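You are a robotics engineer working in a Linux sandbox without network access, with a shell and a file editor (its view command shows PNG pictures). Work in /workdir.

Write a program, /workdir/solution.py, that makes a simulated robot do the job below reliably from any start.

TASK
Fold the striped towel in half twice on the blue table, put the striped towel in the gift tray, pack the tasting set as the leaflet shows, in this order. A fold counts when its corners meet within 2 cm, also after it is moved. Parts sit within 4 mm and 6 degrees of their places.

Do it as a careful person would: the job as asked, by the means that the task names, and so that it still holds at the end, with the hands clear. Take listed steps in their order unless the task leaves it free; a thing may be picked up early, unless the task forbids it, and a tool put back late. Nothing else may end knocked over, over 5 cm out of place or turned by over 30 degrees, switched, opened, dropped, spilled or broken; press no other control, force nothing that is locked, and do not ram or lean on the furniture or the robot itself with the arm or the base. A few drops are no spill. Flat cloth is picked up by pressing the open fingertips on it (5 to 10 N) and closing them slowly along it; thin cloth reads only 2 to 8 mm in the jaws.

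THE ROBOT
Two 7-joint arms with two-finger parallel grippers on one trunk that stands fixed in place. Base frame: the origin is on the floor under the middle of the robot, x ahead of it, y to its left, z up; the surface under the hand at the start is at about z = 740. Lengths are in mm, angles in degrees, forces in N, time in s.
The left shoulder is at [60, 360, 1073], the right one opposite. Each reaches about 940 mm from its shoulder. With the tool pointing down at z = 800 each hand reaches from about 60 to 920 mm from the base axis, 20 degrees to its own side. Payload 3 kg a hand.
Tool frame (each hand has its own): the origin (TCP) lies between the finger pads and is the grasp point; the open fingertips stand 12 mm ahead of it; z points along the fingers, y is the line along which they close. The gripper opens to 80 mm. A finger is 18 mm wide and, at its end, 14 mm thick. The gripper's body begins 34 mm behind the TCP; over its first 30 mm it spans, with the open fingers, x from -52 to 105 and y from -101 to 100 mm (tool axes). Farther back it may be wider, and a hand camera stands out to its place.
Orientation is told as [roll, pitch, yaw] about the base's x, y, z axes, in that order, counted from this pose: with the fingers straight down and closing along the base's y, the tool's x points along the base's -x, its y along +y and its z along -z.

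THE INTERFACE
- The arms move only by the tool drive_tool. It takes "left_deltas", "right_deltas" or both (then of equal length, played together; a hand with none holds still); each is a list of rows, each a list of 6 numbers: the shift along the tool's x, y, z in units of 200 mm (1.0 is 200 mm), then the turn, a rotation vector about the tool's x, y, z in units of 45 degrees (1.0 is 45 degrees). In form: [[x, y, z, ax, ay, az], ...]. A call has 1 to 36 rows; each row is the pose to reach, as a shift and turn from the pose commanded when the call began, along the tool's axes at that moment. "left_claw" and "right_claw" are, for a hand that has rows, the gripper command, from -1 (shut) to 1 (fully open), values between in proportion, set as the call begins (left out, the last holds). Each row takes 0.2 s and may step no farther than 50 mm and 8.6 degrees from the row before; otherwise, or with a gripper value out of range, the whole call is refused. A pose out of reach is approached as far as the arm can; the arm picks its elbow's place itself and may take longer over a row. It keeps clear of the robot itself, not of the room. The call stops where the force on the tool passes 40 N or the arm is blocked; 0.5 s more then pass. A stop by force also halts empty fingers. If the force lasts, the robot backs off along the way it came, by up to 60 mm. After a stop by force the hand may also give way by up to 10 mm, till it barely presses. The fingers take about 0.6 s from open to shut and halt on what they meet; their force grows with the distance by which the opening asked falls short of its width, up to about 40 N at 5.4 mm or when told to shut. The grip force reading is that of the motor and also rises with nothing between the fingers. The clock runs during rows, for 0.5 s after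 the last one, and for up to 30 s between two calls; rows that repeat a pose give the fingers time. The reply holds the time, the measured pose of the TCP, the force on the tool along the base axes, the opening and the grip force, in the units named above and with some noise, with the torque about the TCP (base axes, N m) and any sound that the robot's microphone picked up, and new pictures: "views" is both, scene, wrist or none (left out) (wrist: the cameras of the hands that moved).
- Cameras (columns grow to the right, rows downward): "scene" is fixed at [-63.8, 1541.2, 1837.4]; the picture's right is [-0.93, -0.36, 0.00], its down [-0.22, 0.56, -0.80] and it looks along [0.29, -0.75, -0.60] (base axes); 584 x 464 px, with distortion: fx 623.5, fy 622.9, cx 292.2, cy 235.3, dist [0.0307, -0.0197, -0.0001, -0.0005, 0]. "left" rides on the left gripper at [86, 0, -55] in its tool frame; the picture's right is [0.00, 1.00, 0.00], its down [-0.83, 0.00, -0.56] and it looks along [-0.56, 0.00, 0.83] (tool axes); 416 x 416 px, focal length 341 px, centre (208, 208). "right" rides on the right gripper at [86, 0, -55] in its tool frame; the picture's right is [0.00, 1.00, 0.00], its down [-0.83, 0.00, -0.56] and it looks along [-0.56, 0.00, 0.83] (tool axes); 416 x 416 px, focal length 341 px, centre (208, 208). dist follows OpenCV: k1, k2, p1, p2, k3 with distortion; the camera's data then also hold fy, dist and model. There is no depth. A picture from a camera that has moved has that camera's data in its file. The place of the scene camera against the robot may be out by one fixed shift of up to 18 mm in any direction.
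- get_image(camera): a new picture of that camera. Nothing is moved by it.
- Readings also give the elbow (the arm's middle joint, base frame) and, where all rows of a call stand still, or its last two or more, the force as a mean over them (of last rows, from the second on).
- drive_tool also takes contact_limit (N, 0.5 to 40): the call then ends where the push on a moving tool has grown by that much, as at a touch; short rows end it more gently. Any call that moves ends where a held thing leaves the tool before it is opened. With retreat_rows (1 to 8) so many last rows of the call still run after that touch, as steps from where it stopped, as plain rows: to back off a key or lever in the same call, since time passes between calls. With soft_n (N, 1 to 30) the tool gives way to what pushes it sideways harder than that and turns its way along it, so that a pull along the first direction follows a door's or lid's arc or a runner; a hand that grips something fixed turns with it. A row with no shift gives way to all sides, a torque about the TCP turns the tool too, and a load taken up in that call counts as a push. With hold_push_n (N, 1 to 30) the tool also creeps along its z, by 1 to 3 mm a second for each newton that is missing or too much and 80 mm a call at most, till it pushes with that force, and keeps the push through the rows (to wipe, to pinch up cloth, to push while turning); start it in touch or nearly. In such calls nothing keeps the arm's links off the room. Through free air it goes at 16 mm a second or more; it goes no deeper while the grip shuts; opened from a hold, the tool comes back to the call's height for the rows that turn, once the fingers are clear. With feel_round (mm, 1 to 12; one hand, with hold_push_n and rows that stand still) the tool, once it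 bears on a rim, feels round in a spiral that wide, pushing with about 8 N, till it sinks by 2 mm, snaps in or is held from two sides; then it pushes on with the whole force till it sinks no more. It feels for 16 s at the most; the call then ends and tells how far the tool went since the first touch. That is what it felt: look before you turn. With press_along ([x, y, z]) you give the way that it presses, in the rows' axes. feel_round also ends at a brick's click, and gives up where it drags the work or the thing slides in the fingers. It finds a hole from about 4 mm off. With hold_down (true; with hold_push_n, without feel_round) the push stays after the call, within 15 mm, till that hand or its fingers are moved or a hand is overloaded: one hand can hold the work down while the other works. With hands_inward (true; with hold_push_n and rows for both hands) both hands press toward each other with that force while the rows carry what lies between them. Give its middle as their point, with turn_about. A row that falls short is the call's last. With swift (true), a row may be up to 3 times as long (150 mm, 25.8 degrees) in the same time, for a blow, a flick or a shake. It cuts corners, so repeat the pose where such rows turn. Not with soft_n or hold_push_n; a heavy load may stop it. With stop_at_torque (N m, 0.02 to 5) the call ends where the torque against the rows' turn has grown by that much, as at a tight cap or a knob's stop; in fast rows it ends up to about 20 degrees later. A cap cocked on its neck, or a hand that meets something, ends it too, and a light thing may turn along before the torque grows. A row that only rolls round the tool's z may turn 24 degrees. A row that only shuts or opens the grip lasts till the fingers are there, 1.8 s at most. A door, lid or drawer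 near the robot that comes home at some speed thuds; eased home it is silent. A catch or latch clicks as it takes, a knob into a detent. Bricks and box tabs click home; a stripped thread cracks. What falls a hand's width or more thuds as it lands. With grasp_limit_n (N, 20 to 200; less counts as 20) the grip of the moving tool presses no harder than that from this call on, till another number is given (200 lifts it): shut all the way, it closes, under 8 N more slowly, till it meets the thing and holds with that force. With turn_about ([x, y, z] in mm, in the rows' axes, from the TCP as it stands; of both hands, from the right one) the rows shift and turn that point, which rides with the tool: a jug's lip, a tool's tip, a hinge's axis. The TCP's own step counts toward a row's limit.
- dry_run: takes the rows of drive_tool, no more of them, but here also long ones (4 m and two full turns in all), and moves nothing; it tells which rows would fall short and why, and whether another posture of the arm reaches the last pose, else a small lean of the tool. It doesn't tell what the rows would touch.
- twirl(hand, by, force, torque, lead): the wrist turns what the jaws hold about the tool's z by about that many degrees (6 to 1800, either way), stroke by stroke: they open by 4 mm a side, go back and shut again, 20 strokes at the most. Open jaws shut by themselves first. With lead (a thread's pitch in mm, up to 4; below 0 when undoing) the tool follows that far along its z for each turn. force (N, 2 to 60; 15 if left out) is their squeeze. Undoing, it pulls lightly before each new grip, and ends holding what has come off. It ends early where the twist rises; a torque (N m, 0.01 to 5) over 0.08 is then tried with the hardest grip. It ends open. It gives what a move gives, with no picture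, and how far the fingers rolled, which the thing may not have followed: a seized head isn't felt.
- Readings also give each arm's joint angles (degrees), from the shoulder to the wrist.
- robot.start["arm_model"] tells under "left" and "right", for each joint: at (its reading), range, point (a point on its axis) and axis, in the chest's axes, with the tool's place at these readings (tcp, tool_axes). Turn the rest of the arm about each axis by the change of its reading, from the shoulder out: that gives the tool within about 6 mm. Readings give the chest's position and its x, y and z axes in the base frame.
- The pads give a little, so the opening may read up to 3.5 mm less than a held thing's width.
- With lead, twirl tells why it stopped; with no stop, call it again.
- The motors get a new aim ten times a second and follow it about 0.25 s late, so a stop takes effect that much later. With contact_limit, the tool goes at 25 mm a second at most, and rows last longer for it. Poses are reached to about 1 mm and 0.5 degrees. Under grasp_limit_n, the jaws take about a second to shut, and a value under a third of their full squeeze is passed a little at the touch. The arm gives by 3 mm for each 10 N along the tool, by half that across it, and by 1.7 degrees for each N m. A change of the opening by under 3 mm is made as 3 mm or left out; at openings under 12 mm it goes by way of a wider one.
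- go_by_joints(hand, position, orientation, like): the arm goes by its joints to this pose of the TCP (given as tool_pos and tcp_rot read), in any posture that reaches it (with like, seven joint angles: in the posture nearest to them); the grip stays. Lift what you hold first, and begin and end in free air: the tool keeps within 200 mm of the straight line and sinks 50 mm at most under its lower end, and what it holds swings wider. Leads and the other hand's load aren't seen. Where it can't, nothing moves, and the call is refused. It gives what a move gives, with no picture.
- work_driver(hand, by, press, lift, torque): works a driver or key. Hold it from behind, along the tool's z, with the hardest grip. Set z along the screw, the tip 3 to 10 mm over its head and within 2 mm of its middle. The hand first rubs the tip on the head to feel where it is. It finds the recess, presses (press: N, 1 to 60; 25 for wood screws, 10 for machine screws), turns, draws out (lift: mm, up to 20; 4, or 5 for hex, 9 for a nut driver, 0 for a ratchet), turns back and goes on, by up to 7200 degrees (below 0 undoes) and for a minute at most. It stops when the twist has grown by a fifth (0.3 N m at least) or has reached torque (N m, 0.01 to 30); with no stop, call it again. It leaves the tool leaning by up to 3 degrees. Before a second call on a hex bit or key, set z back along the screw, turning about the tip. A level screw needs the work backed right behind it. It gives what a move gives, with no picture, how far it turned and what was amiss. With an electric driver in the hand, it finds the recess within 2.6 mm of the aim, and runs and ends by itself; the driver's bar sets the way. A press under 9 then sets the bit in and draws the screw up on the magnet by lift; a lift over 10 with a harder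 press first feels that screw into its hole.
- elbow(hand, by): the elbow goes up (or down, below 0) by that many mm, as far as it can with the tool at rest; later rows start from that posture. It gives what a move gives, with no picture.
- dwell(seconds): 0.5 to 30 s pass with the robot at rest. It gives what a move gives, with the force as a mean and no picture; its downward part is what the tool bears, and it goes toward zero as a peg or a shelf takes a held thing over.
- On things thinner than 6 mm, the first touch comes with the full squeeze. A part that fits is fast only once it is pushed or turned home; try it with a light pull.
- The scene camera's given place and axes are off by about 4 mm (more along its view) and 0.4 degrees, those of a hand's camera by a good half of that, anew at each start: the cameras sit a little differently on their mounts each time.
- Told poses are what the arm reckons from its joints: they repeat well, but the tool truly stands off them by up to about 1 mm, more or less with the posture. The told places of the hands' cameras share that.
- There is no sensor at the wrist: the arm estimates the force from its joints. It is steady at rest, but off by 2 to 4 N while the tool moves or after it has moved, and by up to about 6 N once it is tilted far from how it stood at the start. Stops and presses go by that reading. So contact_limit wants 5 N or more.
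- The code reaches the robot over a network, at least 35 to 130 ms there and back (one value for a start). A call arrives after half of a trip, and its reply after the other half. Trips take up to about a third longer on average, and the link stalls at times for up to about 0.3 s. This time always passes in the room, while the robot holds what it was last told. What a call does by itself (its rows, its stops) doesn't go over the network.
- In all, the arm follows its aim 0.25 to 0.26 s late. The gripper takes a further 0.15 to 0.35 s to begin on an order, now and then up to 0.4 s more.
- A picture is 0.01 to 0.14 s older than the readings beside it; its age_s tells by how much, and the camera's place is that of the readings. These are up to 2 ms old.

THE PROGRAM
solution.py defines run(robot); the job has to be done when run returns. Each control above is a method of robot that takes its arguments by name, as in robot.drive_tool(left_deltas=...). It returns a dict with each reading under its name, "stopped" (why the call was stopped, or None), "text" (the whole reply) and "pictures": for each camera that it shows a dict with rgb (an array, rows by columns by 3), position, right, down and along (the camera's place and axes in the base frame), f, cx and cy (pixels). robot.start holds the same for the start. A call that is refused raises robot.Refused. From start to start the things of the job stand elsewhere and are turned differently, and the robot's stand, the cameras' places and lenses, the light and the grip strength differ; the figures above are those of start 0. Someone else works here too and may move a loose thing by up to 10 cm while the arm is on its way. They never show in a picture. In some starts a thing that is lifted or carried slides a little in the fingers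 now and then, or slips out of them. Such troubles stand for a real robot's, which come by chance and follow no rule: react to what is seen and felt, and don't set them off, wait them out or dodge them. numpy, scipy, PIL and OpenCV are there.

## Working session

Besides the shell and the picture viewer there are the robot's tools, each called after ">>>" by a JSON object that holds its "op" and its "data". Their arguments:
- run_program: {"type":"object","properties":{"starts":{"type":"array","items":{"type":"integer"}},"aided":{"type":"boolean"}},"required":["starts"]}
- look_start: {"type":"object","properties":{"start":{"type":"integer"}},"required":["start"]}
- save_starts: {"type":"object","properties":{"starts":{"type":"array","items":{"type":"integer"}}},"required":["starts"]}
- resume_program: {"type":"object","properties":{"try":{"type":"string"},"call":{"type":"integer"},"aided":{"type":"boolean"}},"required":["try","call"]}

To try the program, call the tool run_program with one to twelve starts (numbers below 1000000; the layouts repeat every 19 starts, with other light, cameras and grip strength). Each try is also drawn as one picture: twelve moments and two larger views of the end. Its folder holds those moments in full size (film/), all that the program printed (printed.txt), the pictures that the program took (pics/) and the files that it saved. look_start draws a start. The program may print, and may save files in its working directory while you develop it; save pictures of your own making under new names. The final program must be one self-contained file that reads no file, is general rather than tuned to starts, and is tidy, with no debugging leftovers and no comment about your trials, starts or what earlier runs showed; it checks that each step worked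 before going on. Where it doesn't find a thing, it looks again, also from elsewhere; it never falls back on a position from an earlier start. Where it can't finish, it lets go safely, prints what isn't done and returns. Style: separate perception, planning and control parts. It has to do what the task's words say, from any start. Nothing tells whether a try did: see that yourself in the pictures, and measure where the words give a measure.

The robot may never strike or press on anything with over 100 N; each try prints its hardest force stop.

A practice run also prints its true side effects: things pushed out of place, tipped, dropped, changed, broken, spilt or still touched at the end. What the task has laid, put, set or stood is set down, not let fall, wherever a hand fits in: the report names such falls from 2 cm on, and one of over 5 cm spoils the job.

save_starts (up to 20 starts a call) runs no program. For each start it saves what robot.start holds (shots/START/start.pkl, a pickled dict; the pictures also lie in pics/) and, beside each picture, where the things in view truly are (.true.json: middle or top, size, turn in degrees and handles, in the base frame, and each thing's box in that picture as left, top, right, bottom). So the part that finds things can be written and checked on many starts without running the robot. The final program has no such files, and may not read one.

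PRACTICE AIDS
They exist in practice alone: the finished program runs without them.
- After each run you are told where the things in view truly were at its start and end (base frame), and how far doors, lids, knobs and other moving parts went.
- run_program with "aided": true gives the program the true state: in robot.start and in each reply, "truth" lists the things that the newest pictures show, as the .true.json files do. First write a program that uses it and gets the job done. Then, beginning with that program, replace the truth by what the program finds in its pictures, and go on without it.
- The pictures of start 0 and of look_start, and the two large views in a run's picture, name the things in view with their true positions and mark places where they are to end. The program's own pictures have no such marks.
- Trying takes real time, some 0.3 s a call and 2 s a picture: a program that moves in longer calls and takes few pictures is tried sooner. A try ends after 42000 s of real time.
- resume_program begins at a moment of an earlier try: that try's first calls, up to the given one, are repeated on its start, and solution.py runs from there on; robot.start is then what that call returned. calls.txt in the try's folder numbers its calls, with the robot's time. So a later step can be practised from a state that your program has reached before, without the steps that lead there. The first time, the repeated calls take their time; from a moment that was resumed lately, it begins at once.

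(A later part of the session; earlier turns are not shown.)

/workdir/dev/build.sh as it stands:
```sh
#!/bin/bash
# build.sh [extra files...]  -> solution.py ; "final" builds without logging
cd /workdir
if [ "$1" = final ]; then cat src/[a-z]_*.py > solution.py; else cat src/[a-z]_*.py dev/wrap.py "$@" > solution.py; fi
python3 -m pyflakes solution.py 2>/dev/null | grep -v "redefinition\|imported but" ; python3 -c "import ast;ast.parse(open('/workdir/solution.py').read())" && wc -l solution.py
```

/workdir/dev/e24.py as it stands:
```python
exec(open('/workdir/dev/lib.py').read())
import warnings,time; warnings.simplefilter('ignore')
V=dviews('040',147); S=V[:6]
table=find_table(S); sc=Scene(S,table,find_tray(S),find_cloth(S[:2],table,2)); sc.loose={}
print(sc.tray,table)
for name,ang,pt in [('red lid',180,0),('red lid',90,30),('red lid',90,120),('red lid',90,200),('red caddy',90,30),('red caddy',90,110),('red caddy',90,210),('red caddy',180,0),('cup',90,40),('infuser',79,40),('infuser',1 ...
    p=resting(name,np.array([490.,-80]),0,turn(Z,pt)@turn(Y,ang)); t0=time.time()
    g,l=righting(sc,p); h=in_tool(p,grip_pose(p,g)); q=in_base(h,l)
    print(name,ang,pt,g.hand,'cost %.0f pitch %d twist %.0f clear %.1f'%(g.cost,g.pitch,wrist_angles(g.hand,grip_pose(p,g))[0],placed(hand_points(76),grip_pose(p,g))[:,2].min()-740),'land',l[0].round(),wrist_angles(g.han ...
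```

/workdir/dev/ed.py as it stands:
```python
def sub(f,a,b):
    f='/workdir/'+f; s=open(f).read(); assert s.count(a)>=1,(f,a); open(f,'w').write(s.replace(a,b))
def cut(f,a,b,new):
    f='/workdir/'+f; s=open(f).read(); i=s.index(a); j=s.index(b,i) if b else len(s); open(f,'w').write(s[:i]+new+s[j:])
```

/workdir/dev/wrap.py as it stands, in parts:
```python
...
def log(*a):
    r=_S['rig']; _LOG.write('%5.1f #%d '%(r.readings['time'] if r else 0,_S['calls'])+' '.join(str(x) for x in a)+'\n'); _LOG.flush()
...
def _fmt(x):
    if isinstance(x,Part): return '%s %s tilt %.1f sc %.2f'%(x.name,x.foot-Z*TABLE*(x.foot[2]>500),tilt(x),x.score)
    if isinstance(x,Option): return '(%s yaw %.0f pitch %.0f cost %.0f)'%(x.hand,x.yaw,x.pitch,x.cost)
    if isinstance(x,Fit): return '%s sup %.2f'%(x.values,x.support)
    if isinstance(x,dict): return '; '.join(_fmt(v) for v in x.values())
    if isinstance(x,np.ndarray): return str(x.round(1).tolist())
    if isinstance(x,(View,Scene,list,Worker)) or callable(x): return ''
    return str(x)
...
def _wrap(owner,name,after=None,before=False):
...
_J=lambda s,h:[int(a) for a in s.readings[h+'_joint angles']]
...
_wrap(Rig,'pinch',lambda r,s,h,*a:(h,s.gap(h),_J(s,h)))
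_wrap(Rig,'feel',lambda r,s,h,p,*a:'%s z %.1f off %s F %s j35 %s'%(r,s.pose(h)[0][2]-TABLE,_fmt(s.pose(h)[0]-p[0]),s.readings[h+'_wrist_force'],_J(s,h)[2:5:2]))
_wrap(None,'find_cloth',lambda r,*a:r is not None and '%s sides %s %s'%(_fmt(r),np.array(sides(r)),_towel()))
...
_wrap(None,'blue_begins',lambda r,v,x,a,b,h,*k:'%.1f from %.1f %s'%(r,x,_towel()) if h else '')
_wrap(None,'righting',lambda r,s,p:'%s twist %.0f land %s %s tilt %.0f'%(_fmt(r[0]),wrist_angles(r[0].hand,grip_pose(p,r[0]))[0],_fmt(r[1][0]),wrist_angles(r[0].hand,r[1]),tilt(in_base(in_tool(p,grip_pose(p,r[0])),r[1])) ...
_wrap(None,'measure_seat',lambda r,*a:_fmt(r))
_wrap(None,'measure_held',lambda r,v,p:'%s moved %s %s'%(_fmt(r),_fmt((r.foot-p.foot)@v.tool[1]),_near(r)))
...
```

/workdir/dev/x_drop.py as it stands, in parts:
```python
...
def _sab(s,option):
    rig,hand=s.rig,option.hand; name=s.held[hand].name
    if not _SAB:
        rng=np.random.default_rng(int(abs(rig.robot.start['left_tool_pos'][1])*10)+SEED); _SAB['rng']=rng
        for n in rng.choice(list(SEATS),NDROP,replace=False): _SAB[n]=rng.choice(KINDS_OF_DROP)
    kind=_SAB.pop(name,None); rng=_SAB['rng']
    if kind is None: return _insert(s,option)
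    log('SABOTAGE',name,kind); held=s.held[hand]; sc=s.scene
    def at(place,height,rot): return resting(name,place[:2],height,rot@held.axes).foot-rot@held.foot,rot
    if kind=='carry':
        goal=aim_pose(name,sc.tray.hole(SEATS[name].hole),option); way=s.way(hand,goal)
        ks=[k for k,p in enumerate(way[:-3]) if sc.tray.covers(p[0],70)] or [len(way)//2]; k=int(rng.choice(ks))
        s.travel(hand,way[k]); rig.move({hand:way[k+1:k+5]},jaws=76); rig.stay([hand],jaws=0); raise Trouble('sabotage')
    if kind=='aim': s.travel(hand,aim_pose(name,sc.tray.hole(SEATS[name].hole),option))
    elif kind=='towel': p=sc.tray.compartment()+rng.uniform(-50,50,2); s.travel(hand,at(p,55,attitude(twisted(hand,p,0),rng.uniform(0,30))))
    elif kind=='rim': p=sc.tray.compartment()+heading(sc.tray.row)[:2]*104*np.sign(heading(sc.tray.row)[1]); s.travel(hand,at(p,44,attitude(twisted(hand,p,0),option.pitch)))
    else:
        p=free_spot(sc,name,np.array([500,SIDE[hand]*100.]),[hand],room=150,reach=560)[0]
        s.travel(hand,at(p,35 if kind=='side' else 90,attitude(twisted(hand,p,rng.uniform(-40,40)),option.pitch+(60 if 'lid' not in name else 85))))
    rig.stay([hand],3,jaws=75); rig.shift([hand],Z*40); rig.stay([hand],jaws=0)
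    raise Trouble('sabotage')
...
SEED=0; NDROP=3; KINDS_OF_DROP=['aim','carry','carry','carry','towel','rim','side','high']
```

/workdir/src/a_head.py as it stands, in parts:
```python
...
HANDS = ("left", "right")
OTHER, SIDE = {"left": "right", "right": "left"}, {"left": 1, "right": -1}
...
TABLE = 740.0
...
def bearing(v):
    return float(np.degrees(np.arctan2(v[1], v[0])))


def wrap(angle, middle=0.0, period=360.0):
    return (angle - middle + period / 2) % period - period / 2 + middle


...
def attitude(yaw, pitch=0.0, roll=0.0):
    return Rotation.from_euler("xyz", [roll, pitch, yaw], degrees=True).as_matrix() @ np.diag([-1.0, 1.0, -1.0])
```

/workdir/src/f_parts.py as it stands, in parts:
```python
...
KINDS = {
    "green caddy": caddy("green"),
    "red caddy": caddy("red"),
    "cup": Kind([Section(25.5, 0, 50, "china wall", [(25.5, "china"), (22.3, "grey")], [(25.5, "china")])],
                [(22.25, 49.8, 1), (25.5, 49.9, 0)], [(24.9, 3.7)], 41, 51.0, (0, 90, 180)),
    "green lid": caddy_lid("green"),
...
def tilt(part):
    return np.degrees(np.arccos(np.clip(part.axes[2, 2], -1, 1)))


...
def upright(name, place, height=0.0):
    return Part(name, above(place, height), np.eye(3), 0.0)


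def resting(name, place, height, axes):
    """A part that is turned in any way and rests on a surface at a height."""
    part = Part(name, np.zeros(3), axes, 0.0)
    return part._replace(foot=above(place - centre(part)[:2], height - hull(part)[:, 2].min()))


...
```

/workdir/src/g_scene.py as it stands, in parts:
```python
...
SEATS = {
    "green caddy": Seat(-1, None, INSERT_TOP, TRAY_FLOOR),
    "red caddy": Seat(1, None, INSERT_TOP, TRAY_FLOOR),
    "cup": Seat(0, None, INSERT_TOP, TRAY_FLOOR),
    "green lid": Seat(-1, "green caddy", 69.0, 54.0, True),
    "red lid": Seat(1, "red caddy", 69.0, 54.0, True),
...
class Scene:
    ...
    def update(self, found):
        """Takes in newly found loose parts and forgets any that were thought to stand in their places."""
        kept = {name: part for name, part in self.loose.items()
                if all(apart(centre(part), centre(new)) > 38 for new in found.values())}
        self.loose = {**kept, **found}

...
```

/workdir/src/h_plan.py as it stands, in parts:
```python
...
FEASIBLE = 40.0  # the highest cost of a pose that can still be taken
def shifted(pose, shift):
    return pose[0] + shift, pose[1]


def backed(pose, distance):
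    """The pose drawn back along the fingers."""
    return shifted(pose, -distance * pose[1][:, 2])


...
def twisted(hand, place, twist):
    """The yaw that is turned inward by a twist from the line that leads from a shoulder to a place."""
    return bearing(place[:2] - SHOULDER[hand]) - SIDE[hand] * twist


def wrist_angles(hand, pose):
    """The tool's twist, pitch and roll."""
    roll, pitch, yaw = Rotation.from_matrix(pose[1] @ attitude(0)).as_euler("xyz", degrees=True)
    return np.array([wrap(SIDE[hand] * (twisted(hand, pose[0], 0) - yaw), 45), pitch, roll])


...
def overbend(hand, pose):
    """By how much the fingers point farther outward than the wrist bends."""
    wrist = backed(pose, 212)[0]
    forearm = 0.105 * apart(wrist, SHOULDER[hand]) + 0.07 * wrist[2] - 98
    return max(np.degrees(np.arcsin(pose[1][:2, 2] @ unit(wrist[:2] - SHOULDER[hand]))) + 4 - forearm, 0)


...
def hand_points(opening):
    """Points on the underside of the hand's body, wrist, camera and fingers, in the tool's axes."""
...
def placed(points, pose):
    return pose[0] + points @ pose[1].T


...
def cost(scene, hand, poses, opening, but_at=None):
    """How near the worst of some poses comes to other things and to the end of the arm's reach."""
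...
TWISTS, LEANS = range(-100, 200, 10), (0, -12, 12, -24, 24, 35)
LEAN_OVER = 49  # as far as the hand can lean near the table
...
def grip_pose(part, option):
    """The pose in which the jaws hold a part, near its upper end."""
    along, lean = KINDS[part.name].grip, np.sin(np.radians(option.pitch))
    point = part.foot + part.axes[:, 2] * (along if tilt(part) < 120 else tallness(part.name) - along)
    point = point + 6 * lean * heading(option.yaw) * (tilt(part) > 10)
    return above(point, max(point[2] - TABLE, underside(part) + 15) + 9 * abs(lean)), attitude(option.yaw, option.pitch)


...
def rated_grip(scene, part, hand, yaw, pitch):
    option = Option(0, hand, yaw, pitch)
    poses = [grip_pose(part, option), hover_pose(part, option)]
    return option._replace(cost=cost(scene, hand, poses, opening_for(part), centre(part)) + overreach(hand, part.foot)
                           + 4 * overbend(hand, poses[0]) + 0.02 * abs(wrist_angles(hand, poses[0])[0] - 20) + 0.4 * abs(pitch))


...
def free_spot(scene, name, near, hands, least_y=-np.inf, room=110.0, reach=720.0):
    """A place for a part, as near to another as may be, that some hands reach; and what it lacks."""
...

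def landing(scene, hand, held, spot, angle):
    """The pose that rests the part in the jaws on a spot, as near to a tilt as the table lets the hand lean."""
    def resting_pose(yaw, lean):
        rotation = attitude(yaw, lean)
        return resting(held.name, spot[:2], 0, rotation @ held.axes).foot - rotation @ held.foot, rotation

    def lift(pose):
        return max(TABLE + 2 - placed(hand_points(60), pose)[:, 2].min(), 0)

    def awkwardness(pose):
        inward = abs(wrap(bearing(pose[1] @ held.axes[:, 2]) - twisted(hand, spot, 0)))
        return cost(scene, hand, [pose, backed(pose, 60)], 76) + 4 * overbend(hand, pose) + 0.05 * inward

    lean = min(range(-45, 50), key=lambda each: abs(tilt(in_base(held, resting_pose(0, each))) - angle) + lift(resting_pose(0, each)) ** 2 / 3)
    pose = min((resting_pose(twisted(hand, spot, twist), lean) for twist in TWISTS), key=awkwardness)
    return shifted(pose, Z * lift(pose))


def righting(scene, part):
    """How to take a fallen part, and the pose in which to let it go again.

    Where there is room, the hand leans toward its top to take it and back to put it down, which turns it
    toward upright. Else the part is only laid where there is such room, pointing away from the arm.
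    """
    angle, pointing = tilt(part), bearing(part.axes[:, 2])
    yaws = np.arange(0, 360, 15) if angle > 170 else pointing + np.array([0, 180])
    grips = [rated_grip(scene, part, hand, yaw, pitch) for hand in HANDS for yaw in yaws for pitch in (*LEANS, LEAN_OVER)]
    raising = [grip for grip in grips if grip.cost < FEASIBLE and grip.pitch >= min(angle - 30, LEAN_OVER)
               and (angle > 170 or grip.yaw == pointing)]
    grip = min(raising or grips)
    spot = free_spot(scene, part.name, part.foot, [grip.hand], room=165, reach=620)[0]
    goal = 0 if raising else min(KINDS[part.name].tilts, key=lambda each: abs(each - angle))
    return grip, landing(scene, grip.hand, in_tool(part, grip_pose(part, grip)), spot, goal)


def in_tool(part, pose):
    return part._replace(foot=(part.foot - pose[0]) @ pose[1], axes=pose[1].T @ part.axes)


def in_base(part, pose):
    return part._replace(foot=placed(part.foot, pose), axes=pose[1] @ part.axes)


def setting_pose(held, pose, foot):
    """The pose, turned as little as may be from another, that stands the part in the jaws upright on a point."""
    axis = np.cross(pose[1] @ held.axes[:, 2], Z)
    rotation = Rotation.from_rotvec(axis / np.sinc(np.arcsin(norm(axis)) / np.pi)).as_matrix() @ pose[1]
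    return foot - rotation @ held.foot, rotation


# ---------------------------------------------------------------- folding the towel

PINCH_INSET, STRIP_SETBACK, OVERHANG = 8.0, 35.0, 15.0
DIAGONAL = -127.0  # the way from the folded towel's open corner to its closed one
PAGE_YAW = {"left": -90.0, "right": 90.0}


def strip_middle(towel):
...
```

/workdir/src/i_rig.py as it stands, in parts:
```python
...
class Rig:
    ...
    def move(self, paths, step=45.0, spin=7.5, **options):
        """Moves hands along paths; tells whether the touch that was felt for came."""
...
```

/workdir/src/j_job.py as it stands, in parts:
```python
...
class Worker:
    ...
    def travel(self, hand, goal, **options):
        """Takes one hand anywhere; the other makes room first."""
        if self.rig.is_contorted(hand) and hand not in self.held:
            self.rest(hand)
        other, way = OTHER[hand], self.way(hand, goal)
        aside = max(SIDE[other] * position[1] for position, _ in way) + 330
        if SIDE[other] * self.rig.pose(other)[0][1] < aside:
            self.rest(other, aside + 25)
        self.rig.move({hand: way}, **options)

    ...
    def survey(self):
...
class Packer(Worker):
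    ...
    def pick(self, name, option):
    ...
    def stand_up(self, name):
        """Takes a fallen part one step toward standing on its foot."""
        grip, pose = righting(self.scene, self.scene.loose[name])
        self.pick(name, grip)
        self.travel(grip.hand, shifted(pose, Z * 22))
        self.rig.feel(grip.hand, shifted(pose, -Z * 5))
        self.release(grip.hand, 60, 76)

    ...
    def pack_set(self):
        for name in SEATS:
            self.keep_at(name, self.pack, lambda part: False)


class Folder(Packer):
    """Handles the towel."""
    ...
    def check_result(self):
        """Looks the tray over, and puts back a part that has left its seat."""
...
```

```bash
cd /workdir; python3 - <<'E'
exec(open('/workdir/dev/ed.py').read())
cut('src/h_plan.py','def landing(','def in_tool(','''def righting(scene, part):
    """How to take a fallen part, and the tilt toward which to turn it.

    Where there is room, the hand leans toward its top to take it and back to put it down, which turns it
    toward upright. Else the part is only laid where there is such room.
    """
    angle, pointing = tilt(part), bearing(part.axes[:, 2])
    yaws = np.arange(0, 360, 15) if angle > 170 else pointing + np.array([0, 180])
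    grips = [rated_grip(scene, part, hand, yaw, pitch) for hand in HANDS for yaw in yaws for pitch in (*LEANS, LEAN_OVER)]
    raising = [grip for grip in grips if grip.cost < FEASIBLE and grip.pitch >= min(angle - 30, LEAN_OVER)
               and (angle > 170 or grip.yaw == pointing)]
    return (min(raising), 0) if raising else (min(grips), min(KINDS[part.name].tilts, key=lambda each: abs(each - angle)))


def landing(scene, hand, held, spot, angle):
    """The pose that rests the part in the jaws on a spot, as near to a tilt as the table lets the hand lean."""
    def resting_pose(twist, lean):
        rotation = attitude(twisted(hand, spot, twist), lean)
        return resting(held.name, spot[:2], 0, rotation @ held.axes).foot - rotation @ held.foot, rotation

    def lift(pose):
        return max(TABLE + 2 - placed(hand_points(60), pose)[:, 2].min(), 0)

    def shortfall(lean):
        pose = resting_pose(0, lean)
        return abs(tilt(in_base(held, pose)) - angle) + lift(pose) ** 2 / 3

    def awkwardness(twist):
        pose = resting_pose(twist, lean)
        part = in_base(held, pose)
        onward = rated_grip(scene, part, hand, bearing(part.axes[:, 2]), LEAN_OVER).cost if tilt(part) > 45 else 0
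        return cost(scene, hand, [pose, backed(pose, 60)], 76) + 4 * overbend(hand, pose) + onward + 0.03 * abs(twist - 120)

    lean = min(range(-45, LEAN_OVER), key=shortfall)
    pose = resting_pose(min(TWISTS, key=awkwardness), lean)
    return shifted(pose, Z * lift(pose))


''')
cut('src/j_job.py','        grip, pose = righting(','        self.travel(grip.hand, shifted(pose','''        grip, angle = righting(self.scene, self.scene.loose[name])
        self.pick(name, grip)
        spot = free_spot(self.scene, name, self.lost_at[name], [grip.hand], room=165, reach=620)[0]
        pose = landing(self.scene, grip.hand, self.held[grip.hand], spot, angle)
''')
cut('dev/wrap.py',"_wrap(None,'righting'","_wrap(None,'measure_seat'","""_wrap(None,'landing',lambda r,s,h,held,*a:'%s %s tilt %.0f dir %.0f'%(_fmt(r[0]),wrist_angles(h,r),tilt(in_base(held,r)),bearing(in_base(held,r).axes[:,2])))
""")
sub('dev/e24.py',"g,l=righting(sc,p); h=in_tool(p,grip_pose(p,g));","g,an=righting(sc,p); h=in_tool(p,grip_pose(p,g)); l=landing(sc,g.hand,h,free_spot(sc,name,p.foot,[g.hand],room=165,reach=620)[0],an);")
sub('dev/wrap.py',"'%s z %.1f off %s F %s j35 %s'%(r,s.pose(h)[0][2]-TABLE,_fmt(s.pose(h)[0]-p[0]),s.readings[h+'_wrist_force'],_J(s,h)[2:5:2])","'%s z %.1f off %s j %s'%(r,s.pose(h)[0][2]-TABLE,_fmt(s.pose(h)[0]-p[0]),_J(s,h)[2:])")
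E
python3 dev/e24.py; dev/build.sh dev/x_drop.py; grep -n "> pick" runs/040_start{134,137,145,147,149,150,151,146,148,141,136}/log.txt | grep -v "stand" | awk -F: '{print $1}' | uniq -c | head -0; for s in 134 136 137 141 145 146 147 148 149 150 151; do echo -n "$s: "; grep -A12 "lies_in_tray" runs/040_start$s/log.txt | grep "> pick" | head -1 | cut -c1-40; done
```

```text
Tray(middle=array([ 494.15, -545.21]), row=np.float64(-178.4669479938064)) Table(edge=np.float64(241.30500288448096), right=np.float64(-639.0), left=np.float64(564.0))
red lid 180 0 right cost 20 pitch 49 twist 42 clear 4.2 land [445. -94. 772.] [ 92. -37.   0.] tilt 94 drop 0.0 dir 126 0.4s
red lid 90 30 right cost 0 pitch 0 twist -3 clear 15.0 land [433. -81. 767.] [109.   0.   0.] tilt 90 drop 0.0 dir 146 0.1s
red lid 90 120 right cost 21 pitch 49 twist 86 clear 16.2 land [442. -88. 764.] [101. -33.   0.] tilt 8 drop 0.0 dir 136 0.1s
red lid 90 200 left cost 21 pitch 49 twist 113 clear 16.2 land [443. -82. 764.] [110. -33.   0.] tilt 8 drop 0.0 dir -160 0.1s
red caddy 90 30 right cost 0 pitch 0 twist -3 clear 13.0 land [423. -74. 765.] [108.   0.   0.] tilt 90 drop 0.0 dir 146 0.1s
red caddy 90 110 right cost 21 pitch 49 twist 75 clear 14.2 land [442. -89. 795.] [ 91. -41.   0.] tilt 0 drop 0.0 dir -69 0.1s
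red caddy 90 210 left cost 21 pitch 49 twist 102 clear 14.2 land [443. -61. 795.] [ 91. -41.   0.] tilt 0 drop 0.0 dir 82 0.1s
red caddy 180 0 right cost 20 pitch 49 twist 42 clear 39.2 land [ 452. -104.  773.] [ 93. -37.   0.] tilt 94 drop 0.0 dir 126 0.4s
cup 90 40 right cost 0 pitch 0 twist 7 clear 13.5 land [425. -75. 766.] [108.   0.   0.] tilt 90 drop 0.0 dir 146 0.1s
infuser 79 40 right cost 0 pitch 0 twist 7 clear 16.3 land [419. -71. 768.] [107.   0.   0.] tilt 79 drop 0.0 dir 146 0.1s
infuser 180 40 right cost 20 pitch 49 twist 42 clear 32.2 land [ 455. -108.  774.] [ 94. -38.   0.] tilt 93 drop 0.0 dir 126 0.4s
cup lid 143 40 right cost 0 pitch 0 twist 7 clear 12.2 land [444. -88. 764.] [111.   0.   0.] tilt 143 drop 0.0 dir 146 0.1s
red caddy 30 30 right cost 0 pitch 0 twist -3 clear 43.8 land [438. -84. 790.] [120. -30.   0.] tilt 0 drop 0.0 dir -52 0.1s
red caddy 30 200 left cost 2 pitch 0 twist 114 clear 43.8 land [438. -66. 790.] [120. -30.   0.] tilt 0 drop 0.0 dir -28 0.1s
1958 solution.py
134: 238.3 #120 > pick green caddy (left yaw 
136: 182.0 #86 > pick green caddy (left yaw -
137: 196.3 #96 > pick green caddy (left yaw -
141: 140.8 #61 > pick green caddy (left yaw 2
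145: 133.8 #61 > pick green caddy (left yaw -
146: 245.1 #112 > pick green caddy (left yaw 
147: 132.4 #59 > pick green caddy (left yaw -
148: 233.5 #122 > pick green caddy (left yaw 
149: 134.3 #59 > pick green caddy (left yaw -
150: 215.6 #109 > pick green caddy (left yaw 
151: 167.5 #73 > pick green caddy (left yaw -
```

```bash
cd /workdir; python3 - <<'E'
exec(open('/workdir/dev/ed.py').read())
sub('src/j_job.py','aside = max(SIDE[other] * position[1] for position, _ in way) + 330','aside = max(SIDE[other] * backed(pose, back)[0][1] for pose in way for back in (0, 150)) + 330')
sub('dev/x_drop.py',"rng.uniform(-40,40)),option.pitch","rng.uniform(60,100)),option.pitch")
sub('dev/x_drop.py',"np.array([500,SIDE[hand]*100.])","np.array([480,SIDE[hand]*100.])")
sub('dev/x_drop.py',"        for n in rng.choice(list(SEATS),NDROP,replace=False): _SAB[n]=rng.choice(KINDS_OF_DROP)\n","        for n in rng.choice(list(SEATS),NDROP,replace=False): _SAB[n]=rng.choice(KINDS_OF_DROP)\n        if FIXED: _SAB.update(FIXED)\n")
sub('dev/x_drop.py',"SEED=0;","FIXED=None; SEED=0;")
E
cat > dev/x_pack.py <<'E'
def _run(robot):
    w=Folder(robot)
    for h in HANDS: w.rig.move({h:[shifted(w.rig.pose(h),Z*max(0,1000-w.rig.pose(h)[0][2]))]})
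    w.survey(); w.pack_set(); w.check_result()
NDROP=0; FIXED={'green caddy':'side','cup':'side','green lid':'high','infuser':'side','cup lid':'high'}
E
dev/build.sh dev/x_drop.py dev/x_pack.py; sed -n 56,62p runs/040_start147/calls.txt | cut -c1-150
```

```text
1964 solution.py
56 128.1 s drive_tool
57 129.3 s drive_tool
58 131.6 s drive_tool
59 132.4 s drive_tool
60 135.8 s drive_tool
61 136.5 s drive_tool
62 137.8 s drive_tool
```

>>> {"op": "resume_program", "data": {"try": "040_start147", "call": 59, "aided": true}}

```text
start 147: the program ran to its end; ended at 1217 s after 495 calls; force stops 0; side effects: none; picture: runs/041_start147/film.png
truly, at the start (base frame, mm): striped towel middle [460.0, -40.0, 741.0], its own corners [[311.0, 156.0, 741.0], [313.0, -238.0, 742.0], [610.0, -237.0, 741.0], [608.0, 158.0, 741.0]], 98% lying open; blue table top [590.0, -40.0, 740.0], turned -90.0 degrees; gift tray top [490.0, -385.0, 745.0], turned -178.0 degrees; gift tray middle [491.0, -419.0, 752.0], turned -178.0 degrees; tea caddy middle [663.0, 363.0, 772.0], turned -68.0 degrees; tea caddy middle [398.0, 208.0, 772.0], turned 71.0 degrees; tasting cup middle [591.0, 279.0, 765.0], turned -10.0 degrees; cup infuser middle [688.0, 262.0, 760.0], turned -128.0 degrees; cup lid middle [495.0, 336.0, 752.0], turned 47.0 degrees; caddy lid middle [405.0, 312.0, 749.0], turned -95.0 degrees; caddy lid middle [493.0, 228.0, 749.0], turned -83.0 degrees; leaflet middle [740.0, -49.0, 873.0], turned -96.0 degrees; samples carton middle [825.0, -480.0, 805.0], turned -93.0 degrees
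truly, at the end (base frame, mm): striped towel middle [489.0, -385.0, 749.0], its own corners [[565.0, -290.0, 749.0], [558.0, -291.0, 752.0], [561.0, -289.0, 746.0], [563.0, -289.0, 748.0]], 26% lying open; blue table top [590.0, -40.0, 740.0], turned -90.0 degrees; gift tray top [491.0, -385.0, 745.0], turned -178.0 degrees; gift tray middle [492.0, -419.0, 752.0], turned -178.0 degrees; tea caddy middle [562.0, -545.0, 777.0], turned -94.0 degrees; tea caddy middle [430.0, -547.0, 777.0], turned -24.0 degrees; tasting cup middle [495.0, -546.0, 770.0], turned -29.0 degrees; cup infuser middle [496.0, -546.0, 781.0], turned -98.0 degrees; cup lid middle [497.0, -546.0, 807.0], turned 29.0 degrees; caddy lid middle [562.0, -545.0, 803.0], turned -30.0 degrees; caddy lid middle [430.0, -547.0, 803.0], turned -162.0 degrees
truly, parts that move: gummed tape dispenser feed button slides from 0 (shut) to 4 (open) mm: -0 at the start, -0 to -0 on the way, -0 at the end; gummed tape dispenser power switch turns from 0 (shut) to 70 (open) degrees: 70 at the start, 70 to 70 on the way, 70 at the end
t195 Trying again: sabotage.
t344 Trying again: the red caddy is not where it should be.
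t439 Trying again: sabotage.
t595 Trying again: sabotage.
t1007 Trying again: sabotage.
t1169 Trying again: sabotage.
```

```bash
cd /workdir; cat > dev/rec.sh <<'E'
#!/bin/bash
# rec.sh RUN_startN : the recovery parts of a log
awk '/SABOTAGE|left the tool|PRINT/{on=1} on{print} / pack /{on=0}' runs/$1/log.txt | grep -v "measure_seat\|measure_held\|free_hands\|stand_up [a-z ]*$\|find_parts\|sabotage\.\|> insert\|  \. " | sed 's/ TRUE [a-z ]* d/ d/; s/\[array(\[[^]]*\])\]//; s/\.0\b//g; s/, /,/g; s/  */ /g' | cut -c1-${2:-150}
E
chmod +x dev/rec.sh; dev/rec.sh 041_start147
```

```text
186.2 #28 SABOTAGE green caddy side
191.2 #30 MOVED tea caddy [456,-102,813] [421,-60,765] tilt 90 ['stay','pack','keep_at']
207.1 #36 straighten right [-7,-37,0,152,0,65,0]
215.5 #41 spot green caddy c[422 -58 25] t90 dir -50 sc 0.45 d[-0.5,-1.6,0] tilt 90 (5.0s)
236.7 #47 examine green caddy c[423 -60 25] t90 dir 129 sc 0.39 d[-1.8,0.1,0] tilt 90 
236.7 #47 > pick green caddy (right yaw 129 pitch 49 cost 21)
241.7 #49 confirm green caddy [441.9 -84.6 25.2] tilt 90 sc 0.39 moved 1.2 d[-0.6,-0.1,-0.2] tilt 90 
243.4 #51 confirm green caddy [442. -84.6 25.5] tilt 90 sc 0.39 moved 0.1 d[-0.7,-0.1,-0.5] tilt 90 
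246.3 #53 feel False z 32.7 off [0,-0.5,0.5] j [20,126,-67,66,-20] 
248.1 #54 landing [442.3,-89.9,794.2] [ 90.9 -41. 0. ] tilt 0 dir 13 
254 #56 feel True z 53.2 off [0.1,-0.2,4] j [57,136,-4,30,-108] 
268.1 #59 straighten right [-19,-38,11,152,7,65,-7]
276.1 #63 straighten right [-7,-37,0,152,0,65,0]
281.4 #66 spot green caddy c[438 -83 32] t0 dir 0 sc 0.55 d[-1.4,0.1,0] tilt 0 (4.9s)
281.4 #66 > pick green caddy (right yaw 56 pitch 0 cost 0)
291 #68 confirm green caddy [437.7 -83.6 0. ] tilt 0 sc 0.93 moved 0.8 d[-0.7,0.6,0] tilt 0 
292.8 #70 confirm green caddy [437.4 -83.6 0. ] tilt 0 sc 0.83 moved 0.3 d[-0.4,0.6,0] tilt 0 
295.7 #72 feel False z 49.8 off [0.2,-0.4,-0.2] j [10,142,-12,17,-10] 
307.7 #78 feel True z 54.5 off [0.5,-0.4,3.8] j [-6,129,6,23,-24] 
311.9 #82 pack green caddy [ 561.1 -543.5 5. ] tilt 0 sc 0.76 d[-0.1,-0.5,0] tilt 0 (1.3s)
343.5 #99 PRINT Trying again: the red caddy is not where it should be.
358.5 #106 spot red caddy c[308 138 32] t0 dir 0 sc 0.56 d[-1.7,-0.1,0] tilt 0 (4.0s)
358.5 #106 > pick red caddy (right yaw 84 pitch 0 cost 0)
373.7 #109 confirm red caddy [306.8 138.3 0. ] tilt 0 sc 0.89 moved 0.9 d[-0.8,-0.3,0] tilt 0 
375.5 #111 confirm red caddy [307. 138.1 0. ] tilt 0 sc 0.76 moved 0.3 d[-1,-0.1,0] tilt 0 
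378.4 #113 feel False z 49.2 off [0.3,0.3,-0.8] j [20,123,-23,28,-3] 
391.8 #119 feel True z 54.5 off [0.6,-0.3,4.2] j [-6,152,6,13,-34] 
395.9 #123 pack red caddy [ 429.7 -546.9 5. ] tilt 0 sc 0.71 d[0.3,-0.1,0] tilt 0 (1.4s)
430 #143 SABOTAGE cup side
434.5 #145 MOVED tasting cup [456,-102,809] [448,-70,765] tilt 89 ['stay','pack','keep_at']
449.4 #151 straighten right [-7,-37,0,152,0,65,0]
457.4 #156 spot cup c[449 -69 26] t90 dir 105 sc 0.44 d[-0.9,-1.5,-0.5] tilt 89 (3.7s)
476.1 #162 examine cup c[449 -69 26] t90 dir 104 sc 0.48 d[-0.7,-0.5,-0.5] tilt 89 
476.1 #162 > pick cup (right yaw 104 pitch 49 cost 21)
481.9 #164 confirm cup [454.6 -93.8 25.3] tilt 90 sc 0.48 moved 0.4 d[-0.4,-0.4,-0.3] tilt 89 
483.7 #166 confirm cup [454.9 -93.8 24.8] tilt 90 sc 0.48 moved 0.3 d[-0.6,-0.4,0.2] tilt 89 
486.6 #168 feel False z 31.2 off [0,-0.8,-0.4] j [14,112,-48,73,-18] 
489.1 #169 landing [441.7,-89.1,784.8] [ 90.8 -41. 0. ] tilt 0 dir 147 
495 #171 feel True z 45 off [-0.4,-0.4,5.2] j [56,136,-5,30,-108] 
509.9 #174 straighten right [-19,-38,11,152,7,65,-6]
517.8 #178 straighten right [-7,-38,0,152,0,65,0]
523.1 #181 spot cup c[442 -84 25] t0 dir 0 sc 0.58 d[-3.6,-1.1,0] tilt 0 (3.8s)
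523.1 #181 > pick cup (right yaw 56 pitch 0 cost 0)
531.1 #183 confirm cup [437.9 -85.2 0. ] tilt 0 sc 0.96 moved 3.9 d[0.1,0.2,0] tilt 0 
532.9 #185 confirm cup [438.1 -85.1 0. ] tilt 0 sc 0.89 moved 0.2 d[-0.1,0.1,0] tilt 0 
535.5 #187 feel False z 41.6 off [-0.4,0,0.6] j [9,141,-13,16,-10] 
547.5 #193 feel True z 45.5 off [-0.2,-0.9,3.5] j [-6,141,9,16,-27] 
551.7 #197 pack cup [ 494.1 -545.5 5. ] tilt 0 sc 0.94 d[-0.1,-0.5,0] tilt 0 (1.3s)
586.1 #217 SABOTAGE green lid high
591.5 #219 ! ['heard: thud'] [([453.4,-96.5,857.5],[56,38,1,116,-62,97,-21])] ['stay','pack','keep_at','pack_set']
604.9 #223 straighten right [-7,-37,0,152,0,65,0]
613.5 #228 spot green lid c[422 -34 9] t180 dir -178 sc 0.67 (3.6s)
632 #234 examine green lid c[422 -35 9] t180 dir -161 sc 0.41 
632 #234 > pick green lid (right yaw 60 pitch 49 cost 20)
639.4 #236 confirm green lid [421.3 -36.2 17.1] tilt 180 sc 0.41 moved 0.9 
641.2 #238 confirm green lid [421.3 -36.1 16.1] tilt 180 sc 0.41 moved 0 
643.3 #240 feel False z 20 off [0.2,-0.5,0.1] j [9,96,-16,85,-3] 
645.8 #241 landing [430,-37.6,773.5] [101.4 -38. 0. ] tilt 93 dir 143 
654.6 #243 feel True z 31.2 off [-0.9,0,2.7] j [53,127,-15,38,-108] 
655.6 #244 MOVED caddy lid [421,-31,767] [381,-23,753] tilt 172 ['stay','set_jaws','release']
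669.6 #246 straighten right [-19,-38,11,152,8,65,-7]
677.8 #250 straighten right [-8,-37,1,152,0,65,0]
683.1 #253 spot green lid c[382 -23 9] t180 dir 158 sc 0.62 d[-0.9,-1.2,0] tilt 180 (3.0s)
700.9 #259 examine green lid c[382 -23 9] t180 dir -86 sc 0.43 d[-0.6,-0.8,0] tilt 180 
700.9 #259 > pick green lid (left yaw 285 pitch 49 cost 20)
718.7 #263 confirm green lid [381.3 -24.6 17.6] tilt 180 sc 0.43 moved 1.5 d[-0.3,0.6,0.4] tilt 180 
720.4 #265 confirm green lid [381.2 -24.3 16.6] tilt 180 sc 0.43 moved 0.3 d[-0.2,0.3,1.4] tilt 180 
722.4 #267 feel False z 20.4 off [0.4,-0.1,0] j [12,92,-22,87,-5] 
724.6 #268 landing [396.4,-27.9,773.5] [121.2 -38. 0. ] tilt 93 dir -170 
733.7 #270 feel True z 32.5 off [-0.1,0.2,4] j [51,114,-17,55,-120] 
736 #272 MOVED caddy lid [385,-25,767] [387,-35,767] tilt 90 ['move','release','stand_up']
750.3 #274 straighten left [-19,-38,11,152,7,65,-7]
759.2 #278 straighten right [-6,-37,0,152,0,65,0]
764.5 #281 spot green lid c[388 -35 27] t90 dir 9 sc 0.56 d[-1.5,0.2,0] tilt 90 (3.1s)
782.6 #287 examine green lid c[388 -35 27] t90 dir -171 sc 0.45 d[-1.2,0.3,0] tilt 90 
782.6 #287 > pick green lid (left yaw -171 pitch 49 cost 22)
803.2 #292 confirm green lid [395.4 -34. 26.8] tilt 90 sc 0.45 moved 1.7 d[0.5,0.5,0.2] tilt 90 
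804.9 #294 confirm green lid [395.9 -33.7 26.7] tilt 90 sc 0.45 moved 0.6 d[-0,0.2,0.3] tilt 90 
807.9 #296 feel False z 33.3 off [-0.4,0.1,-0.2] j [33,131,-101,61,-27] 
810.2 #297 landing [406.8,-29,764.3] [120.5 -33. 0. ] tilt 8 dir -169 
816.1 #299 feel True z 21.2 off [-0,0.3,1.9] j [55,114,-30,54,-111] 
833.2 #303 straighten left [-19,-38,11,152,8,65,-7]
841.2 #307 straighten right [-6,-38,0,152,0,65,0]
846.5 #310 spot green lid c[402 -29 9] t0 dir 0 sc 0.41 d[-0.4,-0.7,0] tilt 0 (3.3s)
864.6 #316 examine green lid c[402 -29 9] t0 dir 0 sc 0.57 d[-0.2,-0.5,0] tilt 0 
864.6 #316 > pick green lid (right yaw 64 pitch 0 cost 0)
871.3 #318 confirm green lid [402.1 -30.3 0. ] tilt 0 sc 0.93 moved 0.8 d[-0.1,0.3,0] tilt 0 
873.2 #320 confirm green lid [401.7 -30.4 0. ] tilt 0 sc 0.94 moved 0.3 d[0.3,0.4,0] tilt 0 
875.6 #322 feel False z 14.4 off [0.2,-0.2,-0.6] j [6,139,-11,13,-11] 
887.3 #328 feel True z 69.9 off [0.4,-0.7,5.1] j [-10,129,9,26,-27] 
893.6 #332 feel True z 85.6 off [0.4,0.1,4.6] j [-11,130,9,27,-26] 
898 #334 ! ['heard: snap'] [([562.8,-544,823.6],[-8,23,-10,130,9,27,-26])] ['stay','press_home','finish','pack']
901.4 #337 pack green lid [ 561.3 -544.3 54. ] tilt 0 sc 0.82 d[0.7,-0.7,0] tilt 0 (1.4s)
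997.4 #391 SABOTAGE infuser side
1003.4 #393 MOVED cup infuser [456,-102,803] [450,-92,764] tilt 78 ['stay','pack','keep_at']
1018.7 #399 straighten right [-7,-37,0,152,0,65,0]
1026.8 #404 spot infuser c[450 -92 24] t79 dir 122 sc 0.58 d[-0.2,-0,0.1] tilt 78 (4.2s)
1045.8 #410 examine infuser c[450 -91 24] t79 dir 122 sc 0.58 d[-0.1,-0.7,0.1] tilt 78 
1045.8 #410 > pick infuser (right yaw 122 pitch 49 cost 21)
1050.8 #412 confirm infuser [ 460.7 -108. 20.5] tilt 79 sc 0.58 moved 0.1 d[-0.1,-0.5,-0.4] tilt 78 
1052.6 #414 confirm infuser [ 460.9 -108.2 20.4] tilt 79 sc 0.58 moved 0.3 d[-0.4,-0.3,-0.2] tilt 78 
1055.6 #416 feel False z 34.7 off [0.7,0,-0.7] j [17,124,-64,66,-21] 
1057.5 #417 landing [443.5,-86.4,788.8] [120.6 -30. 0. ] tilt 0 dir -6 
1063.2 #419 feel True z 48.2 off [0.6,0,4.4] j [50,128,-13,44,-121] 
1080.6 #423 straighten right [-19,-38,11,152,7,65,-6]
1088.6 #427 straighten right [-7,-37,0,152,0,65,0]
1094 #430 spot infuser c[439 -82 20] t0 dir 0 sc 0.80 d[-0.9,-0.6,0] tilt 0 (4.1s)
1094 #430 > pick infuser (right yaw 56 pitch 0 cost 0)
1102 #432 confirm infuser [438. -83.7 0. ] tilt 0 sc 1.00 moved 1.6 d[0,0.7,0] tilt 0 
1104 #434 confirm infuser [437.6 -84. 0. ] tilt 0 sc 0.97 moved 0.5 d[0.4,1,0] tilt 0 
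1106 #436 feel False z 43.6 off [0,-0.5,0.6] j [9,142,-13,16,-9] 
1119.9 #442 feel True z 64.7 off [0.5,-0.2,4.2] j [-7,142,7,18,-25] 
1124.1 #446 pack infuser [ 495.1 -545.3 21. ] tilt 0 sc 0.99 d[-0.1,-0.7,0] tilt 0 (1.7s)
1159.3 #466 SABOTAGE cup lid high
1164.9 #468 MOVED cup lid [457,-102,857] [494,-153,752] tilt 0 ['stay','pack','keep_at']
1164.9 #468 ! ['heard: thud'] [([450.3,-93,858.6],[58,36,0,120,-67,94,-20])] ['stay','pack','keep_at','pack_set']
1178.3 #472 straighten right [-7,-38,0,152,0,65,0]
1187 #477 spot cup lid c[ 495 -154 12] t0 dir 0 sc 0.80 d[-0.6,0.6,-0.5] tilt 0 (3.3s)
1187 #477 > pick cup lid (right yaw 45 pitch 0 cost 0)
1194.7 #479 confirm cup lid [ 493.1 -153.8 0. ] tilt 0 sc 1.00 moved 1.5 d[0.9,0.8,-0.5] tilt 0 
1196.5 #481 confirm cup lid [ 493.6 -153.6 0. ] tilt 0 sc 0.69 moved 0.5 d[0.4,0.6,-0.5] tilt 0 
1198.7 #483 feel False z 24.1 off [-0.1,0.2,0.1] j [7,138,-11,15,-12] 
1209.4 #489 feel True z 78.3 off [0.7,-0.2,4.8] j [-6,141,5,21,-24] 
1213.5 #493 pack cup lid [ 496.7 -544.9 54. ] tilt 0 sc 0.81 d[0.3,-1.1,0.5] tilt 0 (1.4s)
```

```bash
cd /workdir; sed -i "s/KINDS_OF_DROP=.*/KINDS_OF_DROP=['aim','aim','carry','carry','carry','carry','towel','rim']/" dev/x_drop.py; dev/build.sh dev/x_drop.py
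```

```text
1959 solution.py
```

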